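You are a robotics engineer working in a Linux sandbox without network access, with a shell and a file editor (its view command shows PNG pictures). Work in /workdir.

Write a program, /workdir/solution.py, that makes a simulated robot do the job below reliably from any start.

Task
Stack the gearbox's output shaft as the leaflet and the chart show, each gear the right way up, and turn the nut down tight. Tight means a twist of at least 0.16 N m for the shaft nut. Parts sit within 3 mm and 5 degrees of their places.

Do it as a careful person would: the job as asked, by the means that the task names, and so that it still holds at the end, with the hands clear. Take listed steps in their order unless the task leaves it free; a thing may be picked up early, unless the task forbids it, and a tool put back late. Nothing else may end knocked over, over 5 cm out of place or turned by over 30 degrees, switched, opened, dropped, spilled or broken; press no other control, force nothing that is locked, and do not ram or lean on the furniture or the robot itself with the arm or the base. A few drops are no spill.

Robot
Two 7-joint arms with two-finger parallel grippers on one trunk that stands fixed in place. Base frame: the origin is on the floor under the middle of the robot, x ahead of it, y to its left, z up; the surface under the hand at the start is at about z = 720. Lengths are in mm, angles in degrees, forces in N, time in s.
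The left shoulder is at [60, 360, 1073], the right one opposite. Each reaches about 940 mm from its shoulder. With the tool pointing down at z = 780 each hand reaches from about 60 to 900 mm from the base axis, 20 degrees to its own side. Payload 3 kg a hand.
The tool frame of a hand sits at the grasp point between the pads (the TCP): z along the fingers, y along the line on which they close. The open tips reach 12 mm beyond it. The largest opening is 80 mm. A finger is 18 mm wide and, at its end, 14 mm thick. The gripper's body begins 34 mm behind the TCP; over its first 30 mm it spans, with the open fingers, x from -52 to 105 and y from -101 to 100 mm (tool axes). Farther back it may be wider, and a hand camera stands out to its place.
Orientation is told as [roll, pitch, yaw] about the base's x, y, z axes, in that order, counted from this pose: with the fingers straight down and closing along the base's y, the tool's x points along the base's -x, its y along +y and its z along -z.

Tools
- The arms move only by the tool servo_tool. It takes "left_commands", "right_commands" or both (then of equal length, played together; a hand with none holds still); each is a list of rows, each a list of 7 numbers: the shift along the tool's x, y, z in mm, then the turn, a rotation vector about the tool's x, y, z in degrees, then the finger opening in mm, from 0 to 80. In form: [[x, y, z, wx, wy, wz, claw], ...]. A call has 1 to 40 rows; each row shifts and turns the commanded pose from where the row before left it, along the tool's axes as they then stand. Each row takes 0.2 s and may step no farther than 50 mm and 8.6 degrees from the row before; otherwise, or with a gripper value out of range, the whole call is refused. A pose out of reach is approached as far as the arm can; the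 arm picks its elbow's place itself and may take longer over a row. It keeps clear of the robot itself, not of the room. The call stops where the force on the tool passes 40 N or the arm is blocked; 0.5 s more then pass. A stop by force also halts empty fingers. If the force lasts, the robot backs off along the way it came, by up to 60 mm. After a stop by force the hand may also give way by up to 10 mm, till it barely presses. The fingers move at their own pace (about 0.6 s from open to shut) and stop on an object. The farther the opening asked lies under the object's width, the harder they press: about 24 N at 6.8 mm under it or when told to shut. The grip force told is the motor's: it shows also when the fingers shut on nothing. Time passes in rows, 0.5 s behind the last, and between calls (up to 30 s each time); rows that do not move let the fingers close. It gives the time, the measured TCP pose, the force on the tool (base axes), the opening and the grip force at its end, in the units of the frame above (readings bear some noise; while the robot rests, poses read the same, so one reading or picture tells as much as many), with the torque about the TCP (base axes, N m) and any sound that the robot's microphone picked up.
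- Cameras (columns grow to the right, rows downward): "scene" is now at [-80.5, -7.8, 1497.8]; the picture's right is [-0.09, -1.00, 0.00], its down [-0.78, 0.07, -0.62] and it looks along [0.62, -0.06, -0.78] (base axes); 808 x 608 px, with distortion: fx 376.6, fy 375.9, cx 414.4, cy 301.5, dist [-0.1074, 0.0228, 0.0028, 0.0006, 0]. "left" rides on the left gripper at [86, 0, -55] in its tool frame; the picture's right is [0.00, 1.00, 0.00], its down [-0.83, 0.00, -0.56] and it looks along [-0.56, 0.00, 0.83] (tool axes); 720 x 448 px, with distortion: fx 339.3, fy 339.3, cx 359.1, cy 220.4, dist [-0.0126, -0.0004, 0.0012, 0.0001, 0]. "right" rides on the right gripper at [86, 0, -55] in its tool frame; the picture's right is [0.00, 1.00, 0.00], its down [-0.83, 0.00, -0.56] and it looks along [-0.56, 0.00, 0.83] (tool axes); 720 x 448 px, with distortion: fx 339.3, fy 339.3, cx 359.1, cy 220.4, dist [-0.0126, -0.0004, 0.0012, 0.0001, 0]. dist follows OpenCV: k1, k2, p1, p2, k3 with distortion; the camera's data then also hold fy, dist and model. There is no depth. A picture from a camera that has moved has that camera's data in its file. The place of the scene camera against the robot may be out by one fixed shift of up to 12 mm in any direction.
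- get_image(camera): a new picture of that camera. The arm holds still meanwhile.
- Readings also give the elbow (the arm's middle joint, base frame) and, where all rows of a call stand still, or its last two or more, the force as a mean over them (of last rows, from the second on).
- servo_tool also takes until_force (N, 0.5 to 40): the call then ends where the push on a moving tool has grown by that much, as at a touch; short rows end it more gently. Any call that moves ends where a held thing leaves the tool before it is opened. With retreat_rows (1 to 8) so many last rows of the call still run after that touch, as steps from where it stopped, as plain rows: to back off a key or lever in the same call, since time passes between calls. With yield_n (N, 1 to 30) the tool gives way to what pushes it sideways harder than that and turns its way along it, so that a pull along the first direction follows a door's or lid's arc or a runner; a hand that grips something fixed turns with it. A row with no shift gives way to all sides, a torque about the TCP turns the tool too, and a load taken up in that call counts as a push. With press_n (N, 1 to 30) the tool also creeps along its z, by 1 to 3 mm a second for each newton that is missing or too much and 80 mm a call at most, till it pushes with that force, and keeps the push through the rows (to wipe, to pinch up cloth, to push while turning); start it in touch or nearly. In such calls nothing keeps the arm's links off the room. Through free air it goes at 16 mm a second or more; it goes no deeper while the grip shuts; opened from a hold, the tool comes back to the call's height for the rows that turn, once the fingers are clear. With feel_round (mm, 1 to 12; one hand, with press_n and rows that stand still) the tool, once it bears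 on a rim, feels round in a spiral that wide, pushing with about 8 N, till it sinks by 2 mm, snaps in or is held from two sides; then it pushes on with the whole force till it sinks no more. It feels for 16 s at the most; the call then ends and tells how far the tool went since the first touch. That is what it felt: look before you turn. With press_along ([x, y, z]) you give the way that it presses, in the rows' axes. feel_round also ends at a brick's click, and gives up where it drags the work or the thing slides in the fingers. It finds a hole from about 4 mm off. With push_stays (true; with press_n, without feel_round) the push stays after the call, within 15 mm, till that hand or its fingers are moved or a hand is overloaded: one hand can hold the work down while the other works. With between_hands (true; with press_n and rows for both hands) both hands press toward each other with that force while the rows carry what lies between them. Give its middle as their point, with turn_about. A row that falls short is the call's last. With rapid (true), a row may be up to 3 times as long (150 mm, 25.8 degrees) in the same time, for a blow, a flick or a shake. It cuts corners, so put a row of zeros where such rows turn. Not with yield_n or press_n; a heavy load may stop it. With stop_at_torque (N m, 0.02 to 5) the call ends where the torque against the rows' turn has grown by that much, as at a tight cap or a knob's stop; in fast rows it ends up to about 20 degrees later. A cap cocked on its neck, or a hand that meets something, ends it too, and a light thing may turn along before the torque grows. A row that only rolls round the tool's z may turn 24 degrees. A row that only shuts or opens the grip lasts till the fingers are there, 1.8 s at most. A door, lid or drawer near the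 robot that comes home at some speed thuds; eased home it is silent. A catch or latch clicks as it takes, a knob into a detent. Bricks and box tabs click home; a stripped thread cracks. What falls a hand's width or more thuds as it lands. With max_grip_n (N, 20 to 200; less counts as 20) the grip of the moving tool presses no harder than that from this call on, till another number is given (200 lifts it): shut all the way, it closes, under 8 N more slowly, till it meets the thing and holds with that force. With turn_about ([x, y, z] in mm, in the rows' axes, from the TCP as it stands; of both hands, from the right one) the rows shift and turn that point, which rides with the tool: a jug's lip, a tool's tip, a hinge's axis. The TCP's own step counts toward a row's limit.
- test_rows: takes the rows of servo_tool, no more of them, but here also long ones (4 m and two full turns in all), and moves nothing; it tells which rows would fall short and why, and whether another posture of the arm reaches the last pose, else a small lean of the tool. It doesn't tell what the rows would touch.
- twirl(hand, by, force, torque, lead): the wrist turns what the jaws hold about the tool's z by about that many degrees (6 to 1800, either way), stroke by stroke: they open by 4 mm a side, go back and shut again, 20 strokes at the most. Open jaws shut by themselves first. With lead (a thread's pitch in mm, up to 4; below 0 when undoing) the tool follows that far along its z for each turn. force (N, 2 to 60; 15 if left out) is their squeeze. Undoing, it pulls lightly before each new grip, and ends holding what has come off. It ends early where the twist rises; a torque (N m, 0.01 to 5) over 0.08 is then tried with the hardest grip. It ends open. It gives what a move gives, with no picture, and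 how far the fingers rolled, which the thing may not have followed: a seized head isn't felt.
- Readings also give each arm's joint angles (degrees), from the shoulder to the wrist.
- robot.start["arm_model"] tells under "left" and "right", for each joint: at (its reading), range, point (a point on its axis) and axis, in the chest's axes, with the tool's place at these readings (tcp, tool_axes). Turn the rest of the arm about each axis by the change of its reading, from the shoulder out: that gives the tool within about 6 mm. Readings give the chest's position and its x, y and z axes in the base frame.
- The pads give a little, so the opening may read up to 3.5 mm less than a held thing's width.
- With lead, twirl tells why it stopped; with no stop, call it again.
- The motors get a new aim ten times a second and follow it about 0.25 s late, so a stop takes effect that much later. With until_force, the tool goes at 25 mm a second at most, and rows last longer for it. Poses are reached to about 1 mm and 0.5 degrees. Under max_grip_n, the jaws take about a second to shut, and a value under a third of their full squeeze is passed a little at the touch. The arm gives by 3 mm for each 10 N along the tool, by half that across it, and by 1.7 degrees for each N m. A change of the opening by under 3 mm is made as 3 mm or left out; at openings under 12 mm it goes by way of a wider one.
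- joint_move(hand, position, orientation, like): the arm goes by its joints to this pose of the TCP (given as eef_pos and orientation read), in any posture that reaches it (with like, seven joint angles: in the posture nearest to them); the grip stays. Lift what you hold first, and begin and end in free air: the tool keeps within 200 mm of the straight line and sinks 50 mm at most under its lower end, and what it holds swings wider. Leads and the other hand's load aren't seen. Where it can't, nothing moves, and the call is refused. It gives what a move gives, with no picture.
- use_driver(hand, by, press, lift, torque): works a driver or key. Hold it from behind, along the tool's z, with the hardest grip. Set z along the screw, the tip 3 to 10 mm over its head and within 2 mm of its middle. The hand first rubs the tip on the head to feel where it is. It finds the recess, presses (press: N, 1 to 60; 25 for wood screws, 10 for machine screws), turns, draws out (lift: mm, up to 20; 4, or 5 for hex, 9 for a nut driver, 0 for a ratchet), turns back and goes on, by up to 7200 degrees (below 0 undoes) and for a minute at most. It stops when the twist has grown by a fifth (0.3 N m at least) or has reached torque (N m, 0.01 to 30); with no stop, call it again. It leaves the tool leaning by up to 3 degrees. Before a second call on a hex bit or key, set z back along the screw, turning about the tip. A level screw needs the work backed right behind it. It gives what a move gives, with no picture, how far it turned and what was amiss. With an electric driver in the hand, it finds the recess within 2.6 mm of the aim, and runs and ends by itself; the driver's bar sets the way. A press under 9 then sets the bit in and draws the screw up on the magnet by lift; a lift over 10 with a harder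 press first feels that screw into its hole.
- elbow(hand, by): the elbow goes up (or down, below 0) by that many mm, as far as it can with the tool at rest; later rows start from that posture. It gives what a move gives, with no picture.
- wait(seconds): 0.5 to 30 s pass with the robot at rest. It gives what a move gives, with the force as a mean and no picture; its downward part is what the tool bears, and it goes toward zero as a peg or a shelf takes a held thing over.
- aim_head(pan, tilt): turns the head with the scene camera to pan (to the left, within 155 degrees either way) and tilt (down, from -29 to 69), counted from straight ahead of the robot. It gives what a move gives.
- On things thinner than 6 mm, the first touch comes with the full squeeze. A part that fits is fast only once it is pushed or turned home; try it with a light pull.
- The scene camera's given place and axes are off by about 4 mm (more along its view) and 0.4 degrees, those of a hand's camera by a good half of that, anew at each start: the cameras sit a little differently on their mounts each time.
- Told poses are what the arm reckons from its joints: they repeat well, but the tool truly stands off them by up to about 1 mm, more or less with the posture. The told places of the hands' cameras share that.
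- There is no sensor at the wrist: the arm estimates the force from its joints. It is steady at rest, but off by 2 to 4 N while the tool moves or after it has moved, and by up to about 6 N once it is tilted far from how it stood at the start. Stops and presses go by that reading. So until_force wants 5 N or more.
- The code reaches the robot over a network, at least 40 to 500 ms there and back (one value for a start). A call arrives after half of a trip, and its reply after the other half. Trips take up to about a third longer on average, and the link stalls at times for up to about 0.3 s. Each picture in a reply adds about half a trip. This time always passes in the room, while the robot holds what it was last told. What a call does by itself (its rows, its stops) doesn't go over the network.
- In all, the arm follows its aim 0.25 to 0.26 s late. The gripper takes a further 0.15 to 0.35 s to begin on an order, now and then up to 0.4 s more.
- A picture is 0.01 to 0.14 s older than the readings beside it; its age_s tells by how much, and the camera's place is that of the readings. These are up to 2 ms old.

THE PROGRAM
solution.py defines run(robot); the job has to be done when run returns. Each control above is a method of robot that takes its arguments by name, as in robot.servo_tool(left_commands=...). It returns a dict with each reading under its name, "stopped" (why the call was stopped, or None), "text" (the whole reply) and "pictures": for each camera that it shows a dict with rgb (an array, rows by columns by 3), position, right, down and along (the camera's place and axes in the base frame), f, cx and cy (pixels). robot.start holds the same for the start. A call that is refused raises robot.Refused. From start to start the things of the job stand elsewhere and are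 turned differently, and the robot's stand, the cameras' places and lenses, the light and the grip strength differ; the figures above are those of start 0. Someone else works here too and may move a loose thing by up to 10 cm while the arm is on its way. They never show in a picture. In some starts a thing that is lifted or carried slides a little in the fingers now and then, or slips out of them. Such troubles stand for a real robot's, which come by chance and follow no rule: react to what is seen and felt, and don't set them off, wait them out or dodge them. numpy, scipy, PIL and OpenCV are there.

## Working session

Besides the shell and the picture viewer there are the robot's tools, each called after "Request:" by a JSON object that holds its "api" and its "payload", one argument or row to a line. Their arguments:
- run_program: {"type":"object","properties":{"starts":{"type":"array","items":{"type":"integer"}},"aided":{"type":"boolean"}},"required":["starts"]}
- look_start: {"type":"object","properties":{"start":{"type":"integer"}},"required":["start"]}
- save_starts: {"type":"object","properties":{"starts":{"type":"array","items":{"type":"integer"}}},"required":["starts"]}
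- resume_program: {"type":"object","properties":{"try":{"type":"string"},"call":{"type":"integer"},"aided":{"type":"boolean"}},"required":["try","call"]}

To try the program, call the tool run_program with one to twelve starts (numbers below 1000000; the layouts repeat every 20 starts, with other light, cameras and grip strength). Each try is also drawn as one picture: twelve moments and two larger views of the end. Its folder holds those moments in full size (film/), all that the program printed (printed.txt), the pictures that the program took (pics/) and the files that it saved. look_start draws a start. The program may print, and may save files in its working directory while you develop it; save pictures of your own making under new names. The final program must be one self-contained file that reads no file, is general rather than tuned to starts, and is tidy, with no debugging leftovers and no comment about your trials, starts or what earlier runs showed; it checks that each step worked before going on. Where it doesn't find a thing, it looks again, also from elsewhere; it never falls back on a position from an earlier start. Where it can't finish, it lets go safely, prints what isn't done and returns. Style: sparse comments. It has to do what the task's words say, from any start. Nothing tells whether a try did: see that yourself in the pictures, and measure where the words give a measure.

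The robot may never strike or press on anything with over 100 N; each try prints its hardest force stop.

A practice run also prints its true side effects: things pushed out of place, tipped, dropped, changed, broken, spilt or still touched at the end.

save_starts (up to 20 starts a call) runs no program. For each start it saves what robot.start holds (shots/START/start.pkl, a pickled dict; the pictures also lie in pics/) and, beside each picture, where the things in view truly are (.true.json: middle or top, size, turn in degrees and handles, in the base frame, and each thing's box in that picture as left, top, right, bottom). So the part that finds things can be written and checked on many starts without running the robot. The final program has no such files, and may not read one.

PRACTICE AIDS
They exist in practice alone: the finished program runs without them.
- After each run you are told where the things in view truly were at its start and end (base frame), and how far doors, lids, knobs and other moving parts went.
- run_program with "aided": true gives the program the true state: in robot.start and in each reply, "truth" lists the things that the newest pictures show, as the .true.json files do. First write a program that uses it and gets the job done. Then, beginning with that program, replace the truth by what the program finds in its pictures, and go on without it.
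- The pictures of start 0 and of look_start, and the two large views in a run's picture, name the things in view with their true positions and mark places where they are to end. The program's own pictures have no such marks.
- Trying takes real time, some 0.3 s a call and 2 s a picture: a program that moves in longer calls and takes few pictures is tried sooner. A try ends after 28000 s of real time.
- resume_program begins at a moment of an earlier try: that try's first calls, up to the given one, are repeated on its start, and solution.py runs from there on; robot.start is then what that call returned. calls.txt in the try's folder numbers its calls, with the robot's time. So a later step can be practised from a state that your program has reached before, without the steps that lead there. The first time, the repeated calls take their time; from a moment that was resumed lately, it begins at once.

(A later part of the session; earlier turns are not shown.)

```bash
cd /workdir && cat src/b_vision.py src/d_find.py; cat dev/pl.py
```

```text
class View:
    """A picture with its camera, placed in any frame."""

    def __init__(self, picture, eye=None, axes=None):
        self.lens = picture
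        self.rgb = picture['rgb'].astype(np.float32)
        self.tone = cv2.GaussianBlur(self.rgb * 130 / np.median(self.rgb), (0, 0), 0.6)
        self.eye = np.array(picture['position'], float) if eye is None else eye
        self.axes = np.array([picture['right'], picture['down'], picture['along']], float) if axes is None else axes
        self.free = np.ones(self.rgb.shape[:2], np.uint8)
        self.free[:2] = self.free[-2:] = self.free[:, :2] = self.free[:, -2:] = 0

    def project(self, points):
        c = (points - self.eye) @ self.axes.T
        depth = np.maximum(c[..., 2], 1e-3)
        x, y = np.clip(c[..., 0] / depth, -2, 2), np.clip(c[..., 1] / depth, -2, 2)
        k1, k2, p1, p2, k3 = self.lens['dist']
        r2 = x * x + y * y
        g = 1 + r2 * (k1 + r2 * (k2 + r2 * k3))
        u = self.lens['f'] * (x * g + 2 * p1 * x * y + p2 * (r2 + 2 * x * x)) + self.lens['cx']
        v = self.lens['fy'] * (y * g + p1 * (r2 + 2 * y * y) + 2 * p2 * x * y) + self.lens['cy']
        return np.stack([u, v], -1)

    def sees(self, points):
        uv = np.rint(self.project(points)).astype(int)
        h, w = self.free.shape
        return self.free[np.clip(uv[..., 1], 0, h - 1), np.clip(uv[..., 0], 0, w - 1)] > 0

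    def colours(self, grid):
        return cv2.remap(self.rgb, self.project(grid).astype(np.float32), None, cv2.INTER_LINEAR)

    def tints(self, grid):
        """How far each grid point's colour belongs to each material."""
        ratio = np.log((cv2.GaussianBlur(self.colours(grid), (0, 0), 0.6) + 4) / (self.table + 4))
        tint = ratio[..., ::2] - ratio[..., 1:2]
        far = np.stack([((tint - t) ** 2).sum(-1) for t in TINTS.values()])
        like = np.exp((far.min(0) - far) / 0.012)
        return dict(zip(TINTS, (like / like.sum(0)).astype(np.float32)))

    def edges(self, points, tangents, offsets):
        """Edge strength (0 to 1) across each model point at these pixel offsets, and the normals."""
        uv = self.project(points)
        along = unit(self.project(points + 0.1 * tangents) - uv)
        normal = along[:, ::-1] * [1, -1]
        line = uv[:, None] + offsets[:, None] * normal[:, None]

        def tone(a, n):
            where = line + (a * along + n * normal)[:, None]
            return cv2.remap(self.tone, where.astype(np.float32), None, cv2.INTER_CUBIC, borderMode=cv2.BORDER_REPLICATE)

        a, b, c, d = tone(-1, -0.6), tone(-1, 0.6), tone(1, -0.6), tone(1, 0.6)
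        across = np.linalg.norm(b + d - a - c, axis=2) / 2.4
        lengthwise = np.linalg.norm(c + d - a - b, axis=2) / 4
        strength = across ** 3 / (across ** 2 + 9 * lengthwise ** 2 + 4)
        return strength / (strength + 16), normal


class Shape:
    """A solid of revolution: (r, z) corners of its outside and of its bore, bottom up, and printed circles."""

    def __init__(self, outer, inner, marks=(), rough=()):
        self.outer, self.inner = np.array(outer, float), np.array(inner, float)
        self.radius, self.height = self.outer[:, 0].max(), self.outer[-1, 1]
        self.bore, self.marks = self.inner[:, 0].min(), marks
        self.circles = [(r, z, 0.4 if r in rough else 1.) for r, z in [*outer, *inner, *marks] if r > 0]

    def solid(self, r, z):
        inside = (r > np.interp(z, *self.inner.T[::-1]) + 0.03) & (r < np.interp(z, *self.outer.T[::-1]) - 0.03)
        return inside & (z < self.height)

    def trace(self, points, eye, step):
        """Heights through the shape from the top down, and for each ray its share and radius there."""
        z = np.arange(self.height - 0.1, self.outer[0, 1], -step)
        ray = eye - points
        t = (z - points[:, 2:]) / ray[:, 2:]
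        return z, t, np.hypot(points[:, :1] + t * ray[:, :1], points[:, 1:2] + t * ray[:, 1:2])

    def hides(self, points, eye):
        z, t, r = self.trace(points, eye, 0.4)
        return (self.solid(r, z) & (t > 0) & (t < 1)).any(1)

    def render(self, points, eye):
        """For the rays through these points: whether they hit, whether on an upper face, and at what radius."""
        z, _, r = self.trace(points, eye, 1.)
        solid = self.solid(r, z)
        first = solid.argmax(1)
        r = r[np.arange(len(r)), first]
        return solid.any(1), ~self.solid(r, z[first] + 1.2), r

    def outline(self, eye, spacing):
        """Points, tangents and weights of the edges that show from eye, in the shape's frame."""
        facing, far = np.arctan2(eye[1], eye[0]), np.hypot(eye[0], eye[1])
        rows = []
        for r, z, weight in self.circles:
            n = int(2 * np.pi * r / spacing) + 1
            a, one = facing + (np.arange(n) + 0.5) * 2 * np.pi / n, np.ones(n)
            rows.append(np.c_[r * np.cos(a), r * np.sin(a), z * one, -np.sin(a), np.cos(a), 0 * one, weight * one])
        for (r, z0), (r1, z1) in zip(self.outer, self.outer[1:]):
            if r == r1 and far > 1.5 * r:
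                steep = far / np.linalg.norm(eye)
                for a in facing + np.array([-1, 1]) * np.arccos(r / far):
                    rows += [[[r * np.cos(a), r * np.sin(a), z, 0, 0, 1, 1]]
                             for z in np.arange(z0 + 1, z1 - 0.5, spacing / steep)]
        rows = np.concatenate(rows)
        rows = rows[~self.hides(rows[:, :3], eye)]
        return rows[:, :3], rows[:, 3:6], rows[:, 6]


Fit = namedtuple('Fit', 'foot R score length')


def fit(view, shape, foot, span, R=np.eye(3), hidden=None, passes=2, pixels=4):
    """Matches a shape's edges to the picture within span (x, y, z in mm, tilts in degrees) of a pose."""
    rng = np.random.default_rng(0)
    span = np.r_[span, 0, 0, 0][:5].astype(float)
    foot, score, length = np.array(foot, float), 0., 0.
    for turn_ in range(passes):
        eye = R.T @ (view.eye - foot)
        pixel = np.linalg.norm(eye - shape.height * UP) / view.lens['f']
        local, tangents, weights = shape.outline(eye, pixels * pixel)
        points, tangents = foot + local @ R.T, tangents @ R.T
        shown = view.sees(points) if hidden is None else view.sees(points) & ~hidden(points)
        if shown.sum() < 10:
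            return Fit(foot, R, 0., 0.)
        points, tangents, weights = points[shown], tangents[shown], weights[shown]
        pivot = foot + shape.height * R[:, 2]
        moves = [*np.eye(3), *(np.cross(np.radians(a), points - pivot) for a in np.eye(3)[:2])]
        uv = view.project(points)
        flow = np.stack([(view.project(points + 0.1 * m) - uv) * 10 for m in moves])
        reach = int(min(70, (np.linalg.norm(flow, axis=2).max(1) * span).sum() + 4))
        table, normal = view.edges(points, tangents, np.arange(-reach, reach + 0.1, 0.5))
        J = 2 * (flow * normal).sum(2)
        scale = 2 / np.maximum(np.sqrt((J ** 2).mean(1)), 1e-6) * (span > 0)
        rows = np.arange(len(points)) * table.shape[1]

        def rate(steps, values):
            s = np.clip(steps @ J + 2 * reach, 0, 4 * reach - 1e-3)
            i = s.astype(int)
            return (values[rows + i] * (1 - s + i) + values[rows + i + 1] * (s - i)) @ weights / weights.sum()

        cells = np.prod(np.maximum(1, span / np.maximum(scale, 1e-6)))
        steps = rng.uniform(-1, 1, (int(np.clip(2 * cells, 100, 4000)), 5)) * span
        steps[0] = 0
        loose = np.linalg.inv(np.linalg.cholesky(J @ J.T / (4 * len(points)) + np.diag(4 / np.maximum(span, 1e-4) ** 2)))
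        for blur, keep in ((3, 24), (2, 12), (1.2, 6), (0.6, 3), (0.25, 1), (0.1, 1), (0.04, 1))[0 if turn_ == 0 else 2:]:
            values = (gaussian_filter1d(maximum_filter1d(table, int(2 * blur) | 1), blur) if blur > 1 else table).ravel()
            steps = steps[np.argsort(-rate(steps, values))[:keep]]
            near = steps[:, None] + rng.normal(0, 0.5 * blur, (keep, 8 * int((span > 0).sum()), 5)) @ loose
            steps = np.clip(np.r_[steps, near.reshape(-1, 5)], -span, span)
        scores = rate(steps, table.ravel())
        step, score, length = steps[scores.argmax()], scores.max(), weights.sum() * pixels * pixel
        R = turn([step[3], step[4], 0]) @ R
        foot = pivot + step[:3] - shape.height * R[:, 2]
        span = np.minimum(span, 4 * scale)
    return Fit(foot, R, float(score), float(length))


def level_grid(centre, half, step, z):
    xs, ys = (c + np.arange(-h, h + 1e-6, step) for c, h in zip(centre, half))
    return np.stack([*np.meshgrid(xs, ys, indexing='ij'), np.full((len(xs), len(ys)), float(z))], -1)


def find_plate(view):
    """The middle of the red plate that bears the shaft."""
    grid = level_grid((540, 0), (260, 400), 2, TABLE + 8)
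    r, g, b = view.colours(grid).transpose(2, 0, 1)
    red = ((r > 1.5 * g) & (b > 0.7 * g) & (r > 50)).astype(np.float32)
    cover = cv2.GaussianBlur(cv2.blur(red, (65, 51)), (0, 0), 2)
    return grid[np.unravel_index(cover.argmax(), cover.shape)][:2] if cover.max() > 0.15 else None


def round_spots(views, centre, half, count):
    """The places on the table that are most clearly ringed by edges."""
    step = 1.5
    grid = level_grid(centre, half, step, TABLE + 17)
    x, y = np.meshgrid(*[np.arange(-24, 25)] * 2)
    r = np.maximum(np.hypot(x, y), 1)
    ring = ((r > 5) & (r < 24)) / r ** 3
    heat = np.zeros(grid.shape[:2], np.float32)
    for view in views:
        flat = cv2.remap(view.tone, view.project(grid).astype(np.float32), None, cv2.INTER_LINEAR)
        gx, gy = cv2.Sobel(flat, -1, 1, 0, scale=1 / 8), cv2.Sobel(flat, -1, 0, 1, scale=1 / 8)
        xx, yy, xy = (gx * gx).sum(2), (gy * gy).sum(2), (gx * gy).sum(2)
        share = view.sees(grid) / (xx + yy + 100)
        votes = cv2.filter2D((xx - yy) * share, -1, ring * (x * x - y * y)) + cv2.filter2D(4 * xy * share, -1, ring * x * y)
        heat = np.maximum(heat, cv2.GaussianBlur(votes, (0, 0), 1.5))
    i, j = np.nonzero((heat == maximum_filter(heat, 33)) & (heat > 6))
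    return [grid[i[k], j[k], :2] for k in np.argsort(-heat[i, j])[:count]]


def match_colours(view, part, spot):
    """Slides the part's expected colours over the picture: the area that agrees, its share, and the place."""
    step, level = 1.5, TABLE + 17
    grid = level_grid(spot, (72, 72), step, level)
    tints, seen = view.tints(grid), view.sees(grid)
    tints['brass'] += tints['copper'] + (0.3 if part.rest else 0.8) * tints['board']
    n = int((part.shape.radius + 8) / step)
    origin = at(spot, TABLE + part.rest)
    hit, upper, r = part.shape.render(grid[48 - n:49 + n, 48 - n:49 + n].reshape(-1, 3) - origin, view.eye - origin)
    paint = {part.metal: hit & (upper | (part.metal != 'steel'))}
    if part.seal:
        paint[part.seal] = hit & upper & (r > part.shape.marks[0][0]) & (r < part.shape.marks[1][0])
        paint[part.metal] &= ~paint[part.seal]
    elif part is PARTS['nut']:
        paint[part.metal] &= r > 13.5
    window = slice(48 - n - 14, 49 + n + 14)
    agree = sum(cv2.matchTemplate(((2 * tints[m] - 1) * seen)[window, window],
                                  mask.reshape(2 * n + 1, -1).astype(np.float32), cv2.TM_CCORR) for m, mask in paint.items())
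    shift = np.array(np.unravel_index(agree.argmax(), agree.shape)) - 14
    return agree.max() * step ** 2, agree.max() / sum(m.sum() for m in paint.values()), spot + step * shift


def best_views(views, spot):
    rim = at(spot, TABLE + 17) + 35 * np.array([[np.cos(a), np.sin(a), 0] for a in np.arange(12) * np.pi / 6])
    views = sorted(views, key=lambda v: np.linalg.norm(v.eye - rim.mean(0)) - 600 * v.sees(rim).mean())[:2]
    return views[:1] + [v for v in views[1:] if v.sees(rim).mean() > 0.8]


def rate_spot(views, spot):
    """For each kind of part, how well it suits this spot and where its middle would be."""
    views, rated = best_views(views, spot), {}
    for name, part in PARTS.items():
        marks = []
        for view in views:
            area, share, place = match_colours(view, part, spot)
            found = fit(view, part.shape, at(place, TABLE + part.rest), [3, 3], passes=1, pixels=2.5)
            marks.append((np.sqrt(max(area + 300, 0)) * max(found.score - 0.14, 0), *found.foot[:2]))
        merit, *place = np.mean(marks, 0)
        rated[name] = merit, np.array(place)
    return rated


def rib_yaw(view, spot):
    """The hand's yaw that closes across the ribs of the board under this spot, or None with no board."""
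    grid = level_grid(spot, (45, 45), 1, TABLE + 8)
    board = view.tints(grid)['board'] * cv2.erode(view.sees(grid).astype(np.uint8), np.ones((5, 5)))
    if board.sum() < 900:
        return None
    grey = cv2.GaussianBlur(view.colours(grid).mean(2), (0, 0), 0.8)
    slope = cv2.Sobel(grey, -1, 0, 1) + 1j * cv2.Sobel(grey, -1, 1, 0)
    weight = board * abs(slope) ** 2 / (abs(slope) ** 2 + 900)
    votes = np.bincount((np.rint(np.angle(slope, deg=True)) % 180).astype(int).ravel(), weight.ravel(), 180)
    return float(gaussian_filter1d(votes, 3, mode='wrap').argmax())


def flat_yaw(view, foot):
    """A yaw of the hand that closes on the nut's flats."""
    def score(yaw):
        a = np.radians(yaw + 30 + 60 * np.repeat(np.arange(6), 8))
        out, along = np.c_[np.cos(a), np.sin(a), 0 * a], np.c_[-np.sin(a), np.cos(a), 0 * a]
        rim = foot + 13.4 * out + np.tile([-7, -6, -5, -4, 4, 5, 6, 7], 6)[:, None] * along
        front = out @ unit(view.eye - foot) > -0.1
        points, tangents = np.r_[rim + 12.6 * UP, rim[front] + 2.5 * UP], np.r_[along, along[front]]
        return view.edges(points, tangents, np.array([-0.5, 0, 0.5]))[0].mean()
    return float(gaussian_filter1d([score(yaw) for yaw in range(60)], 2, mode='wrap').argmax())


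Loose = namedtuple('Loose', 'name place rest yaw')


def describe(view, name, place):
    if name == 'nut':
        return Loose(name, place, 0, flat_yaw(view, fit(view, PARTS[name].shape, at(place, TABLE), [3, 3]).foot))
    yaw = rib_yaw(view, place) if PARTS[name].rest else None
    return Loose(name, place, 0 if yaw is None else PARTS[name].rest, yaw)


def grasp_point(thing):
    return at(thing.place, TABLE + max(thing.rest + PARTS[thing.name].grip, 13.5))


def stand_foot(views, centre):
    """For each y, the x at which the leaflet's or the chart's stand begins."""
    grid = level_grid(centre + [250, 0], (150, 700), 4, TABLE)
    seen = np.array([v.sees(grid) for v in views])
    tints = [v.tints(grid) for v in views]
    paper = (np.array([1 - t['table'] - t['board'] - t['brass'] for t in tints]) * seen).sum(0) > 0.55 * seen.sum(0) - 0.01
    paper = cv2.morphologyEx(paper.astype(np.uint8), cv2.MORPH_CLOSE, np.ones((2, 2)))
    paper = cv2.morphologyEx(paper, cv2.MORPH_OPEN, np.ones((4, 25)))
    paper = cv2.dilate(paper, np.ones((1, 41)))
    paper[-1] = 1
    return grid[0, :, 1], grid[paper.argmax(0), 0, 0] - 6
import pickle, glob, sys, time, json
for f in sorted(glob.glob('/workdir/src/*.py')): exec(open(f).read())
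np.set_printoptions(suppress=True, linewidth=200, precision=2)
TN = {'large ball bearing': 'large bearing', 'brass synchro ring': 'brass ring', 'synchro hub': 'hub', 'shift sleeve': 'sleeve', 'spacer ring': 'spacer', 'small ball bearing': 'small bearing'}
SS = np.load('/workdir/dev/shafts.npy') - [7, 0]
def log(*a): pass
class Rb: pass
def mk(st):
    r = Rb(); r.start = pickle.load(open(f'/workdir/shots/{st}/start.pkl', 'rb')); j = Job(r); j.centre = SS[st]; j.stands = (np.array([0, 1.]), SS[st][0] + np.array([215, 215.]))
    for t in json.load(open(f'/workdir/shots/{st}/pics/000_scene.true.json'))['things']:
        n = TN.get(t['name'], t['name']); j.loose.append(Loose(n, np.array(t['centre'][:2]), PARTS[n].rest, t['yaw'] + 90))
    for a in j.arms: a.posture = a.kin.inverse(at(j.centre, CRUISE), DOWN, a.kin.upright(a.hand, j.centre))[0][0]; a.shaft = at(j.centre, SHOULDER)
    return j
def eul(R): return Rot.from_matrix(R @ DOWN).as_euler('xyz', degrees=True).round()
if __name__ == '__main__':
  for st in map(int, sys.argv[1:]):
    j = mk(st); t = time.time()
    for z in (776, 765):
        p = j.come_sideways(z, 34); print(st, 'side', z, round(p.cost, 1), p.arm.hand, p.R is not None and (eul(p.R), p.q.round()), round(time.time() - t, 1))
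    for n, _ in STACK[:-1]:
        th = min((t for t in j.loose if t.name == n), key=lambda t: gap(t.place, j.centre)); t = time.time(); p = j.plan_pick(th)
        if p.cost > 1.6: print('   ', st, n, (th.place - j.centre), round(p.cost, 1), p.arm.hand, p.R is not None and (eul(p.R), p.q.round()), round(time.time() - t, 1))
        j.loose = [t for t in j.loose if t is not th]; j.done += 1
```

View /workdir/start0/pics/000_scene.png

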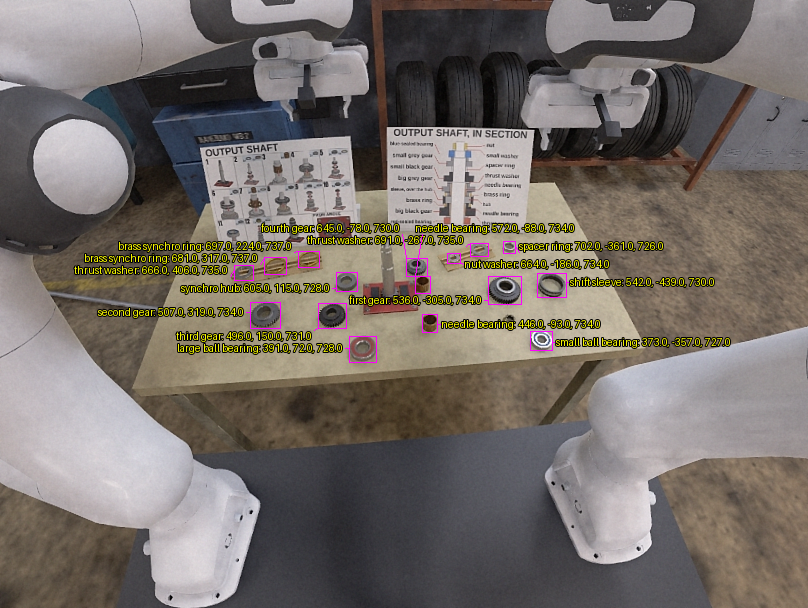

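```bash
cd /workdir && ls runs; cat dev/e6.py dev/e7.py; cat dev/lib0.py; ls runs/007*/ runs/006*/ 
```

```text
002_start0
003_start0
004_start0
005_start0
006_start0
007_start0
008_start0
009_start1
009_start10
009_start12
009_start13
009_start17
009_start18
009_start19
009_start3
009_start5
009_start7
def press(g, name, half, seat):
    h = 'right'
    z = [t for t in g.last['truth'] if t['name'] == name and np.hypot(t['centre'][0] - 545, t['centre'][1]) < 20]
    z = max(t['centre'][2] for t in z)
    if z < seat + half + 1.5: return
    if g.cmd['left'][0][1] < 300: g.go('left', [480, 400, 1050], DOWN)
    psi = 75; R = rpy(0, 72, psi + 180); d = np.array([np.cos(np.radians(psi)), np.sin(np.radians(psi)), 0])
    S = np.array([544.6, 0.8, 0]) - 8 * d
    g.go(h, S - 150 * d + [0, 0, 1050])
    g.jm(h, S - 150 * d + [0, 0, 1000], R, [10, 45, 10, 120, 118, 62, 6])
    g.claw[h] = 34 if name not in ('first gear', 'shift sleeve') else 42
    g.go(h, S - 70 * d + [0, 0, z + half + 25]); g.pic(h, name[:6] + '_hang')
    g.go(h, S + [0, 0, z + half + 25], until_force=8)
    zt = seat + 2 * half + 12.3
    for i in range(20):
        g.rel(h, [0, 0, -10], until_force=30); print('   push', g.last[h + '_eef_pos'], g.last[h + '_orientation'], g.last[h + '_force'], near(g)[-1])
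        if g.last['stopped'] or g.last[h + '_force'][2] > 28 or g.cmd[h][0][2] < zt - 5 or near(g)[-1][1][2] < seat + half + 0.6: break
    g.rel(h, [0, 0, 20]); g.rel(h, -80 * d); g.pic(h, name[:6] + '_pushed')
    g.go(h, S - 150 * d + [0, 0, 1000])
    g.jm(h, [480, -300, 1050], DOWN, [2.3, -10, 0.2, 125.9, 0.2, 60, 2.5])
def run(robot):
    g = Rig1(robot)
    S = {'right': np.array([544.6, 1.0]), 'left': np.array([545.3, 0.0])}
    like = {'right': [18.2, 14.8, 19.9, 111.0, -5.9, 55.2, 40.9], 'left': [22.6, 13.4, 14.5, 112.4, -4.0, 54.7, 39.1]}
    park = {'left': [480, 400, 1050], 'right': [480, -400, 1050]}
    g.go('left', park['left'], DOWN)
    press(g, 'large ball bearing', 8, 746)
    jobs = [('thrust washer', 'right', (691, -267), 52, [(18, 746), (108, 739)], 2, 762),
            ('needle bearing', 'right', (446, -93), 36, [(-20, 748), (60, 748)], 14.5, 766),
            ('first gear', 'right', (536, -305), 50, [(90, 754), (0, 754)], 14.5, 766),
            ('brass synchro ring', 'left', (697, 224), 59, [(10, 746), (-80, 740)], 3.5, 787),
            ('synchro hub', 'left', (605, 115), 56, [(-160, 735), (-80, 735)], 8, 795),
            ('shift sleeve', 'right', (542, -439), 70, [(90, 734), (0, 734)], 10, 793)]
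    for nm, h, xy, D, gr, half, seat in jobs:
        o = 'left' if h == 'right' else 'right'
        if abs(g.cmd[o][0][1]) < 250: g.go(o, park[o], DOWN)
        R = rpy(0, 0, gr[0][0]); g.claw[h] = min(80, D + 14)
        g.go(h, [*xy, 1000], R)
        for k, (yaw, z) in enumerate(gr):
            R = rpy(0, 0, yaw)
            g.go(h, [*xy, 775], R); g.go(h, [*xy, z], R, step=10)
            g.grip(h, 0)
            if k == 0:
                xy = g.pose(h)[0][:2]
                g.grip(h, min(80, D + 14)); g.go(h, [*xy, 775], R)
        dx = (xy - g.pose(h)[0][:2]) @ R[:2, 0]
        g.go(h, [*xy, 1030], R)
        g.jm(h, [*S[h], 1020], DOWN, like[h])
        g.go(h, [*S[h], 990], DOWN); g.pic(h, nm[:6] + '_hover')
        g.go(h, [*S[h], 903], DOWN, until_force=8); g.fine(h, [S[h][0] + dx, S[h][1], 903], DOWN, 0.2); g.pic(h, nm[:6] + '_down')
        o = g.grip(h, 80); print('DROP', nm, extra(o), near(g))
        g.go(h, [*S[h], 990], DOWN); g.pic(h, nm[:6] + '_after'); g.rel(h, [0, 0, 20])
        press(g, nm, half, seat)
def run(robot):
    g = Rig1(robot)
    S = {'right': np.array([544.6, 1.0]), 'left': np.array([545.3, 0.0])}
    like = {'right': [18.2, 14.8, 19.9, 111.0, -5.9, 55.2, 40.9], 'left': [22.6, 13.4, 14.5, 112.4, -4.0, 54.7, 39.1]}
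    park = {'left': [480, 400, 1050], 'right': [480, -400, 1050]}
    jobs = [('ring2', 'left', (681, 319), 59, [(10, 747), (-80, 741)], 903),
            ('needle2', 'right', (572, -88), 36, [(142, 748)], 903),
            ('gear2', 'left', (507, 319), 50, [(90, 755), (0, 755)], 903),
            ('washer2', 'left', (665, 408), 52, [(10, 746.5), (-80, 740)], 903),
            ('gear3', 'left', (496, 150), 44, [(-130, 747), (-50, 747)], 903),
            ('spacer', 'right', (702, -361), 36, [(110, 735), (45, 735)], 903),
            ('gear4', 'right', (645, -78), 40, [(170, 746)], 907),
            ('small', 'right', (373, -357), 50, [(90, 735), (0, 735)], 912),
            ('nutw', 'right', (664, -186), 36, [(108, 744)], 928),
            ('nut', 'right', (441, -295), 28, [(23, 736), (-37, 736)], 940)]
    for nm, h, xy, D, gr, zr in jobs:
        o = 'left' if h == 'right' else 'right'
        if abs(g.cmd[o][0][1]) < 250: g.go(o, park[o], DOWN)
        R = rpy(0, 0, gr[0][0]); g.claw[h] = min(80, D + 14)
        g.go(h, [*xy, 1000], R)
        g.go(h, [*xy, 810], R, step=20); g.pic(h, nm + '_pre')
        for k, (yaw, z) in enumerate(gr):
            R = rpy(0, 0, yaw)
            g.go(h, [*xy, 775], R); g.go(h, [*xy, z], R, step=10)
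            g.grip(h, 0); print(nm, g.last[h + '_opening'])
            if k < len(gr) - 1:
                xy = g.pose(h)[0][:2]
                g.grip(h, min(80, D + 14)); g.go(h, [*xy, 775], R)
        dx = (xy - g.pose(h)[0][:2]) @ R[:2, 0]
        g.pic(h, nm + '_shut')
        g.go(h, [*xy, 1030], R)
        g.jm(h, [*S[h], 1020], DOWN, like[h])
        g.go(h, [*S[h], 990], DOWN); g.pic(h, nm + '_hover')
        P = [S[h][0] + dx, S[h][1]]
        if nm == 'nut':
            print([t for t in g.last['truth'] if 'nut' in t['name'] or 'board' in t['name']])
            g.go(h, [*P, 958], DOWN); g.fine(h, [*P, 958], DOWN, 0.2)
            g.rel(h, [0, 0, -20], step=1.5, until_force=5); g.show(h); print(near(g)[-1]); g.pic(h, nm + '_down')
            for i in range(8):
                g.last = robot.twirl(hand=h, by=360 if i < 2 else 900, lead=1.5, torque=0.25); g.show(h); print(extra(g.last), g.last['stopped'], [t for t in g.last['truth'] if 'shaft nut' in t['name']])
                g.pic(h, f'twirl{i}')
            g.cmd[h] = g.pose(h); g.grip(h, 60); g.rel(h, [0, 0, 60]); g.pic(h, 'nut_after')
            break
        g.go(h, [*P, zr + 15], DOWN, until_force=8)
        g.go(h, [*P, zr], DOWN, step=2, until_force=8 if nm != 'small' else 20); g.show(h)
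        if zr < 905 and not g.last['stopped']: g.fine(h, [*P, zr], DOWN, 0.2)
        g.pic(h, nm + '_down')
        o = g.grip(h, 80); print('DROP', nm, extra(o), sorted(near(g), key=lambda t: t[1][2])[-2:])
        if nm == 'small':
            g.go(h, [*S[h], 950], DOWN); g.grip(h, 28)
            g.go(h, [*S[h], 915], DOWN, step=2, until_force=30); g.show(h); print(near(g)[-1]); g.rel(h, [0, 0, 20]); g.claw[h] = 80
        g.go(h, [*S[h], 990], DOWN); g.pic(h, nm + '_after')
        g.go(h, [S[h][0] - 50, S[h][1], 960], DOWN); g.pic(h, nm + '_side'); g.rel(h, [0, 0, 50])
import numpy as np, cv2, pickle, time
from scipy.spatial.transform import Rotation as Rot
DOWN = np.diag([-1.0, 1.0, -1.0])
def rpy(r, p, y):
    return Rot.from_euler('xyz', [r, p, y], degrees=True).as_matrix() @ DOWN
def to_rpy(R):
    return Rot.from_matrix(R @ DOWN).as_euler('xyz', degrees=True)
class Rig:
    def __init__(s, robot):
        s.r = robot; s.last = robot.start
        s.claw = {h: min(80., robot.start[h + '_opening']) if robot.start[h+'_grasp_force']<3 else 0. for h in ('left', 'right')}
        s.n = 0
    def pose(s, h):
        return np.array(s.last[h + '_eef_pos'], float), rpy(*s.last[h + '_orientation'])
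    def rows(s, h, way, step=40., turn=8.):
        p, R = s.pose(h); rows = []
        for q, Q in way:
            q = np.array(q, float); Q = R if Q is None else Q
            w = Rot.from_matrix(R.T @ Q).as_rotvec()
            n = int(max(1, np.ceil(np.linalg.norm(q - p) / step), np.ceil(np.degrees(np.linalg.norm(w)) / turn)))
            d = (q - p) / n; dR = Rot.from_rotvec(w / n).as_matrix()
            for i in range(n):
                rows.append([*map(float, R.T @ d), *map(float, np.degrees(w / n)), float(s.claw[h])]); R = R @ dR
            p = q
        return rows
    def play(s, h, rows, **k):
        for i in range(0, len(rows), 40):
            s.last = s.r.servo_tool(**{h + '_commands': rows[i:i + 40]}, **k)
            if s.last['stopped']:
                print('STOP', s.last['stopped'][:90])
                if 'passed its limit' in s.last['stopped'] and not k.get('until_force'): raise RuntimeError('force')
                break
        return s.last
    def go(s, h, p, R=None, step=40., turn=8., **k):
        return s.play(h, s.rows(h, [(p, R)], step, turn), **k)
    def rel(s, h, d, **k):
        return s.go(h, s.pose(h)[0] + d, **k)
    def grip(s, h, w, **k):
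        s.claw[h] = w
        return s.play(h, [[0, 0, 0, 0, 0, 0, w]], **k)
    def pic(s, cam, name=None):
        o = s.r.get_image(camera=cam)
        p = o['pictures'][cam]
        s.n += 1
        if name: pickle.dump((p, {k: v for k, v in s.last.items() if k != 'pictures'}, o.get('truth')), open(name + '.pkl', 'wb'))
        return p
    def show(s, h, tag=''):
        l = s.last
        print(tag, 't', l['time'], h, l[h + '_eef_pos'], l[h + '_orientation'], 'F', l[h + '_force'], 'M', l[h + '_moment'], 'open', l[h + '_opening'], l[h + '_grasp_force'], 'q', l[h + '_joint angles'])
runs/006_start0/:
calls.txt
film
film.png
pics
printed.txt
side0.pkl
solution.py

runs/007_start0/:
brass _after.pkl
brass _after.png
brass _down.pkl
brass _down.png
brass _hang.pkl
brass _hang.png
brass _hover.pkl
brass _hover.png
brass _pushed.pkl
brass _pushed.png
calls.txt
film
film.png
first _after.pkl
first _after.png
first _down.pkl
first _down.png
first _hang.pkl
first _hang.png
first _hover.pkl
first _hover.png
first _pushed.pkl
first _pushed.png
large _hang.pkl
large _hang.png
large _pushed.pkl
large _pushed.png
needle_after.pkl
needle_after.png
needle_down.pkl
needle_down.png
needle_hang.pkl
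needle_hang.png
needle_hover.pkl
needle_hover.png
needle_pushed.pkl
needle_pushed.png
pics
printed.txt
shift _after.pkl
shift _after.png
shift _down.pkl
shift _down.png
shift _hover.pkl
shift _hover.png
solution.py
synchr_after.pkl
synchr_after.png
synchr_down.pkl
synchr_down.png
synchr_hang.pkl
synchr_hang.png
synchr_hover.pkl
synchr_hover.png
synchr_pushed.pkl
synchr_pushed.png
thrust_after.pkl
thrust_after.png
thrust_down.pkl
thrust_down.png
thrust_hang.pkl
thrust_hang.png
thrust_hover.pkl
thrust_hover.png
thrust_pushed.pkl
thrust_pushed.png
```

```bash
cd /workdir && cut -c1-260 runs/006_start0/printed.txt | head -40; echo; cut -c1-230 runs/007_start0/printed.txt | head -30; cat dev/e5.py dev/lib1.py
```

```text
 t 52.9 right [505.0, -146.6, 999.6] [0.0, 75.9, -105.2] F [-1.3, 0.6, -0.7] M [-0.08, -0.36, -0.4] open 80.1 0.2 q [10.8, -2.4, -2.7, 148.4, 101.4, 65.3, 34.4]
shut t 60.9 right [543.9, -2.2, 841.6] [0.4, 75.9, -104.7] F [-1.5, -1.6, 2.0] M [0.31, -0.26, -0.29] open 61.2 23.8 q [15.8, 31.8, 9.3, 126.7, 121.5, 59.3, 16.2]
[544.2, -1.6, 827.5] [-1.9, -1.1, 15.7] [('large bal', [545.0, 0.0, 829.0], 1)]
[544.4, -1.5, 807.7] [-2.9, -1.2, 16.6] [('large bal', [545.0, 0.0, 809.0], 1)]
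STOP stopped in row 2 (right hand): the held thing left the tool; the commanded pose is now the measured one
STOP stopped in row 2 (right hand): the force on the tool passed its limit at 55 N (the readings are from after the stop); the commanded pose is now the measured one
STOP stopped in row 2 (right hand): the force on the tool passed its limit at 57 N (the readings are from after the stop); the commanded pose is now the measured one
STOP stopped in row 2 (right hand): the force on the tool passed its limit at 49 N (the readings are from after the stop); the commanded pose is now the measured one
STOP stopped in row 2 (right hand): the force on the tool passed its limit at 52 N (the readings are from after the stop); the commanded pose is now the measured one
STOP stopped in row 2 (right hand): the force on the tool passed its limit at 50 N (the readings are from after the stop); the commanded pose is now the measured one
STOP stopped in row 2 (right hand): the force on the tool passed its limit at 47 N (the readings are from after the stop); the commanded pose is now the measured one
STOP stopped in row 2 (right hand): the force on the tool passed its limit at 48 N (the readings are from after the stop); the commanded pose is now the measured one
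STOP stopped in row 2 (right hand): the force on the tool passed its limit at 58 N (the readings are from after the stop); the commanded pose is now the measured one
STOP stopped in row 2 (right hand): the force on the tool passed its limit at 57 N (the readings are from after the stop); the commanded pose is now the measured one
STOP stopped in row 2 (right hand): the force on the tool passed its limit at 52 N (the readings are from after the stop); the commanded pose is now the measured one
STOP stopped in row 2 (right hand): the force on the tool passed its limit at 49 N (the readings are from after the stop); the commanded pose is now the measured one
STOP stopped in row 2 (right hand): the force on the tool passed its limit at 46 N (the readings are from after the stop); the commanded pose is now the measured one
STOP stopped in row 2 (right hand): the force on the tool passed its limit at 48 N (the readings are from after the stop); the commanded pose is now the measured one
STOP stopped in row 2 (right hand): the force on the tool passed its limit at 48 N (the readings are from after the stop); the commanded pose is now the measured one
STOP stopped in row 2 (right hand): the force on the tool passed its limit at 47 N (the readings are from after the stop); the commanded pose is now the measured one
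STOP stopped in row 2 (right hand): the force on the tool passed its limit at 54 N (the readings are from after the stop); the commanded pose is now the measured one
STOP stopped in row 1 (right hand): the force on the tool passed its limit at 47 N (the readings are from after the stop); the commanded pose is now the measured one
STOP stopped in row 1 (right hand): the force on the tool passed its limit at 48 N (the readings are from after the stop); the commanded pose is now the measured one
STOP stopped in row 1 (right hand): the force on the tool passed its limit at 62 N (the readings are from after the stop); the commanded pose is now the measured one
STOP stopped in row 1 (right hand): the force on the tool passed its limit at 60 N (the readings are from after the stop); the commanded pose is now the measured one
STOP stopped in row 1 (right hand): the force on the tool passed its limit at 53 N (the readings are from after the stop); the commanded pose is now the measured one
STOP stopped in row 1 (right hand): the force on the tool passed its limit at 68 N (the readings are from after the stop); the commanded pose is now the measured one
STOP stopped in row 1 (right hand): the force on the tool passed its limit at 67 N (the readings are from after the stop); the commanded pose is now the measured one
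STOP stopped in row 1 (right hand): the force on the tool passed its limit at 53 N (the readings are from after the stop); the commanded pose is now the measured one
STOP stopped in row 1 (right hand): the force on the tool passed its limit at 50 N (the readings are from after the stop); the commanded pose is now the measured one
STOP stopped in row 1 (right hand): the force on the tool passed its limit at 46 N (the readings are from after the stop); the commanded pose is now the measured one
STOP stopped in row 1 (right hand): the force on the tool passed its limit at 53 N (the readings are from after the stop); the commanded pose is now the measured one
STOP stopped in row 1 (right hand): the force on the tool passed its limit at 51 N (the readings are from after the stop); the commanded pose is now the measured one
STOP stopped in row 1 (right hand): the force on the tool passed its limit at 48 N (the readings are from after the stop); the commanded pose is now the measured one
STOP stopped in row 1 (right hand): the force on the tool passed its limit at 43 N (the readings are from after the stop); the commanded pose is now the measured one
STOP stopped in row 1 (right hand): the force on the tool passed its limit at 45 N (the readings are from after the stop); the commanded pose is now the measured one
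STOP stopped in row 1 (right hand): the force on the tool passed its limit at 44 N (the readings are from after the stop); the commanded pose is now the measured one
STOP stopped in row 1 (right hand): the force on the tool passed its limit at 44 N (the readings are from after the stop); the commanded pose is now the measured one
STOP stopped in row 1 (right hand): the force on the tool passed its limit at 43 N (the readings are from after the stop); the commanded pose is now the measured one
STOP stopped in row 1 (right hand): the force on the tool passed its limit at 42 N (the readings are from after the stop); the commanded pose is now the measured one

   push [542.3, -6.8, 863.1] [-0.2, 71.9, -105.3] [-1.4, 0.0, 0.1] ('large bal', [545.0, 0.0, 840.0], 1)
   push [543.7, -6.0, 858.9] [0.3, 72.5, -104.8] [-1.7, -0.2, 10.6] ('large bal', [545.0, 0.0, 840.0], 1)
   push [544.6, -5.4, 857.2] [0.8, 73.4, -104.3] [-3.8, -0.8, 35.5] ('large bal', [545.0, 0.0, 839.0], 4)
   fine 17 [ 0.04 -0.1   0.  ] [-0.23 -0.04 -0.03] [0.19 0.31 0.21]
DROP thrust washer [] [('large bal', [545.0, 0.0, 836.0], 3), ('thrust wa', [545.0, 0.0, 846.0], 3)]
   push [542.7, -7.2, 863.2] [0.6, 72.0, -104.3] [0.1, -0.8, -0.8] ('thrust wa', [545.0, 0.0, 846.0], 3)
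   push [543.8, -5.9, 858.2] [0.9, 72.5, -104.0] [-1.5, -0.6, 9.5] ('thrust wa', [545.0, 0.0, 846.0], 3)
   push [544.2, -5.2, 851.9] [0.7, 73.0, -104.2] [-1.7, 1.9, 18.3] ('thrust wa', [545.0, 0.0, 840.0], 3)
   push [544.5, -4.9, 842.8] [0.7, 73.2, -104.1] [-0.8, 1.2, 21.9] ('thrust wa', [545.0, 0.0, 831.0], 3)
   push [545.0, -4.6, 833.0] [0.9, 73.1, -104.0] [-0.6, 0.7, 22.6] ('thrust wa', [545.0, 0.0, 821.0], 3)
   push [544.4, -4.8, 822.9] [0.8, 73.2, -104.1] [-1.1, 1.6, 22.7] ('thrust wa', [545.0, 0.0, 811.0], 3)
   push [545.3, -3.4, 815.5] [0.9, 73.4, -103.9] [0.0, 1.6, 28.2] ('thrust wa', [545.0, 0.0, 803.0], 3)
   fine 3 [-0.18  0.    1.6 ] [ 0.   -0.12  0.27] [0.12 0.05 0.16]
DROP needle bearing [] [('large bal', [545.0, 0.0, 793.0], 3), ('thrust wa', [545.0, 0.0, 803.0], 3), ('needle be', [545.0, 0.0, 820.0], 1)]
   push [542.3, -7.1, 849.6] [-0.2, 72.0, -105.4] [-1.1, -1.0, 0.7] ('needle be', [545.0, 0.0, 820.0], 1)
   push [543.1, -6.1, 844.9] [0.3, 72.6, -104.9] [-1.4, 0.7, 12.3] ('needle be', [545.0, 0.0, 820.0], 2)
   push [544.9, -5.2, 842.7] [-1.9, 73.4, -106.8] [-2.5, -0.9, 31.0] ('needle be', [545.0, 0.0, 819.0], 2)
   fine 6 [0.  0.  1.3] [ 0.2  -0.4  -0.26] [0.29 0.08 0.26]
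DROP first gear [] [('large bal', [545.0, 0.0, 782.0], 1), ('thrust wa', [545.0, 0.0, 792.0], 1), ('needle be', [545.0, 0.0, 809.0], 1), ('first gea', [546.0, 0.0, 808.0], 1)]
   push [542.0, -7.0, 837.5] [-0.6, 71.8, -105.6] [-0.9, 0.1, -0.5] ('first gea', [546.0, 0.0, 808.0], 1)
   push [543.8, -6.1, 832.2] [1.0, 72.5, -104.0] [-2.0, 0.6, 8.7] ('first gea', [546.0, 0.0, 807.0], 1)
   push [543.3, -6.4, 822.0] [0.6, 72.5, -104.3] [-1.7, 0.4, 10.4] ('first gea', [546.0, 0.0, 797.0], 2)
   push [543.5, -5.8, 811.9] [0.8, 72.5, -104.2] [-1.6, 0.2, 9.5] ('first gea', [546.0, 0.0, 787.0], 2)
   push [544.6, -5.2, 807.0] [0.4, 73.0, -104.6] [-1.9, -1.4, 21.4] ('first gea', [546.0, 0.0, 782.0], 0)
   fine 10 [-0.04  0.    1.6 ] [ 0.05  0.14 -0.01] [0.33 0.17 0.21]
DROP brass synchro ring [] [('large bal', [545.0, 0.0, 756.0], 0), ('thrust wa', [545.0, -1.0, 766.0], 0), ('needle be', [545.0, 0.0, 782.0], 0), ('first gea', [546.0, 0.0, 782.0], 0), ('brass syn', [546.0, -1.0, 793.0], 0)]
   push [542.7, -6.9, 812.4] [0.2, 71.8, -104.8] [-0.7, -0.4, 0.0] ('brass syn', [546.0, -1.0, 793.0], 0)
   push [543.5, -6.4, 807.4] [-0.1, 72.6, -105.1] [-0.5, 0.2, 14.7] ('brass syn', [546.0, -1.0, 793.0], 0)
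   push [545.0, -5.5, 807.2] [-0.2, 73.5, -105.0] [-3.5, -2.2, 38.7] ('brass syn', [546.0, -1.0, 792.0], 0)
   fine 1 [-0.1 -0.1  0.5] [ 0.15 -0.35 -0.29] [0.05 0.05 0.19]
def run(robot):
    g = Rig1(robot); h = 'right'
    g.go('left', [480, 400, 1050], DOWN)
    psi = 75; R = rpy(0, 76, psi + 180); d = np.array([np.cos(np.radians(psi)), np.sin(np.radians(psi)), 0])
    S = np.array([544.6, 0.8, 0]) - 3 * d
    g.jm(h, S - 150 * d + [0, 0, 1000], R, [10, 45, 10, 120, 118, 62, 6]); g.show(h)
    g.go(h, S - 80 * d + [0, 0, 850]); g.pic(h, 'side0')
    z = 840
    for off in ([0, 0], [0.0, 0.0], [0.3, 0], [0, 0.3], [-0.3, 0], [0, -0.3], [0.6, 0], [0, -0.6], [0,0]):
        zt = max(z + 1, 769)
        g.go(h, S + [0, 0, zt], R, until_force=8); g.grip(h, 0); g.show(h, 'shut')
        g.pic(h)
        for zz in ([-20, -20] if z > 800 else [20, 20]):
            g.rel(h, [0, 0, zz], until_force=25); print(g.last[h + '_eef_pos'], g.last[h + '_force'], near(g))
        c, Q = g.pose(h)
        g.go(h, S + [0, 0, 900 + zt - z], until_force=25)
        g.fine(h, [c[0] + off[0], c[1] + off[1], 900 + zt - z], Q); print(near(g))
        o = g.grip(h, 80); print('DROP', off, extra(o), near(g))
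        z = near(g)[0][1][2]
class Rig1(Rig):
    def __init__(s, robot):
        Rig.__init__(s, robot); s.cmd = {h: s.pose(h) for h in ('left', 'right')}; s.rng = np.random.default_rng(0)
    def go(s, h, p, R=None, step=40., turn=8., **k):
        p0, R0 = s.cmd[h]; R = R0 if R is None else R; p = np.array(p, float)
        w = Rot.from_matrix(R0.T @ R).as_rotvec()
        n = int(max(1, np.ceil(np.linalg.norm(p - p0) / step), np.ceil(np.degrees(np.linalg.norm(w)) / turn)))
        dR = Rot.from_rotvec(w / n).as_matrix(); rows = []
        for i in range(n):
            rows.append([*map(float, R0.T @ (p - p0) / n), *map(float, np.degrees(w / n)), float(s.claw[h])]); R0 = R0 @ dR
        s.play(h, rows, **k)
        s.cmd[h] = s.pose(h) if s.last['stopped'] else (p, R)
        return s.last
    def rel(s, h, d, **k): return s.go(h, s.cmd[h][0] + d, **k)
    def jm(s, h, p, R, like):
        s.last = s.r.joint_move(hand=h, position=[float(v) for v in p], orientation=[float(v) for v in to_rpy(R)], like=[float(v) for v in like]); s.cmd[h] = (np.array(p, float), R)
    def fine(s, h, p, R, tol=0.12, n=40):
        p = np.array(p, float); E = []
        for i in range(n):
            q, Q = s.pose(h); e = q - p; E.append(q - s.cmd[h][0])
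            if np.linalg.norm(e[:2]) < tol and np.degrees(np.linalg.norm(Rot.from_matrix(Q @ R.T).as_rotvec()[:2])) < 0.2: break
            s.go(h, p - np.mean(E, 0) + [0, 0, s.rng.uniform(0, 2)], Rot.from_euler('z', s.rng.uniform(-2, 2), degrees=True).as_matrix() @ R)
        print('   fine', i, e.round(2), np.mean(E, 0).round(2), np.std(E, 0).round(2))
def extra(o): return [l for l in o['text'].split('\n') if not l.startswith(('left', 'right', 'chest', 'head', 'time'))]
def near(g): return [(t['name'][:9], t['centre'], t['tilt']) for t in g.last['truth'] if np.hypot(t['centre'][0] - 545, t['centre'][1]) < 60]
```

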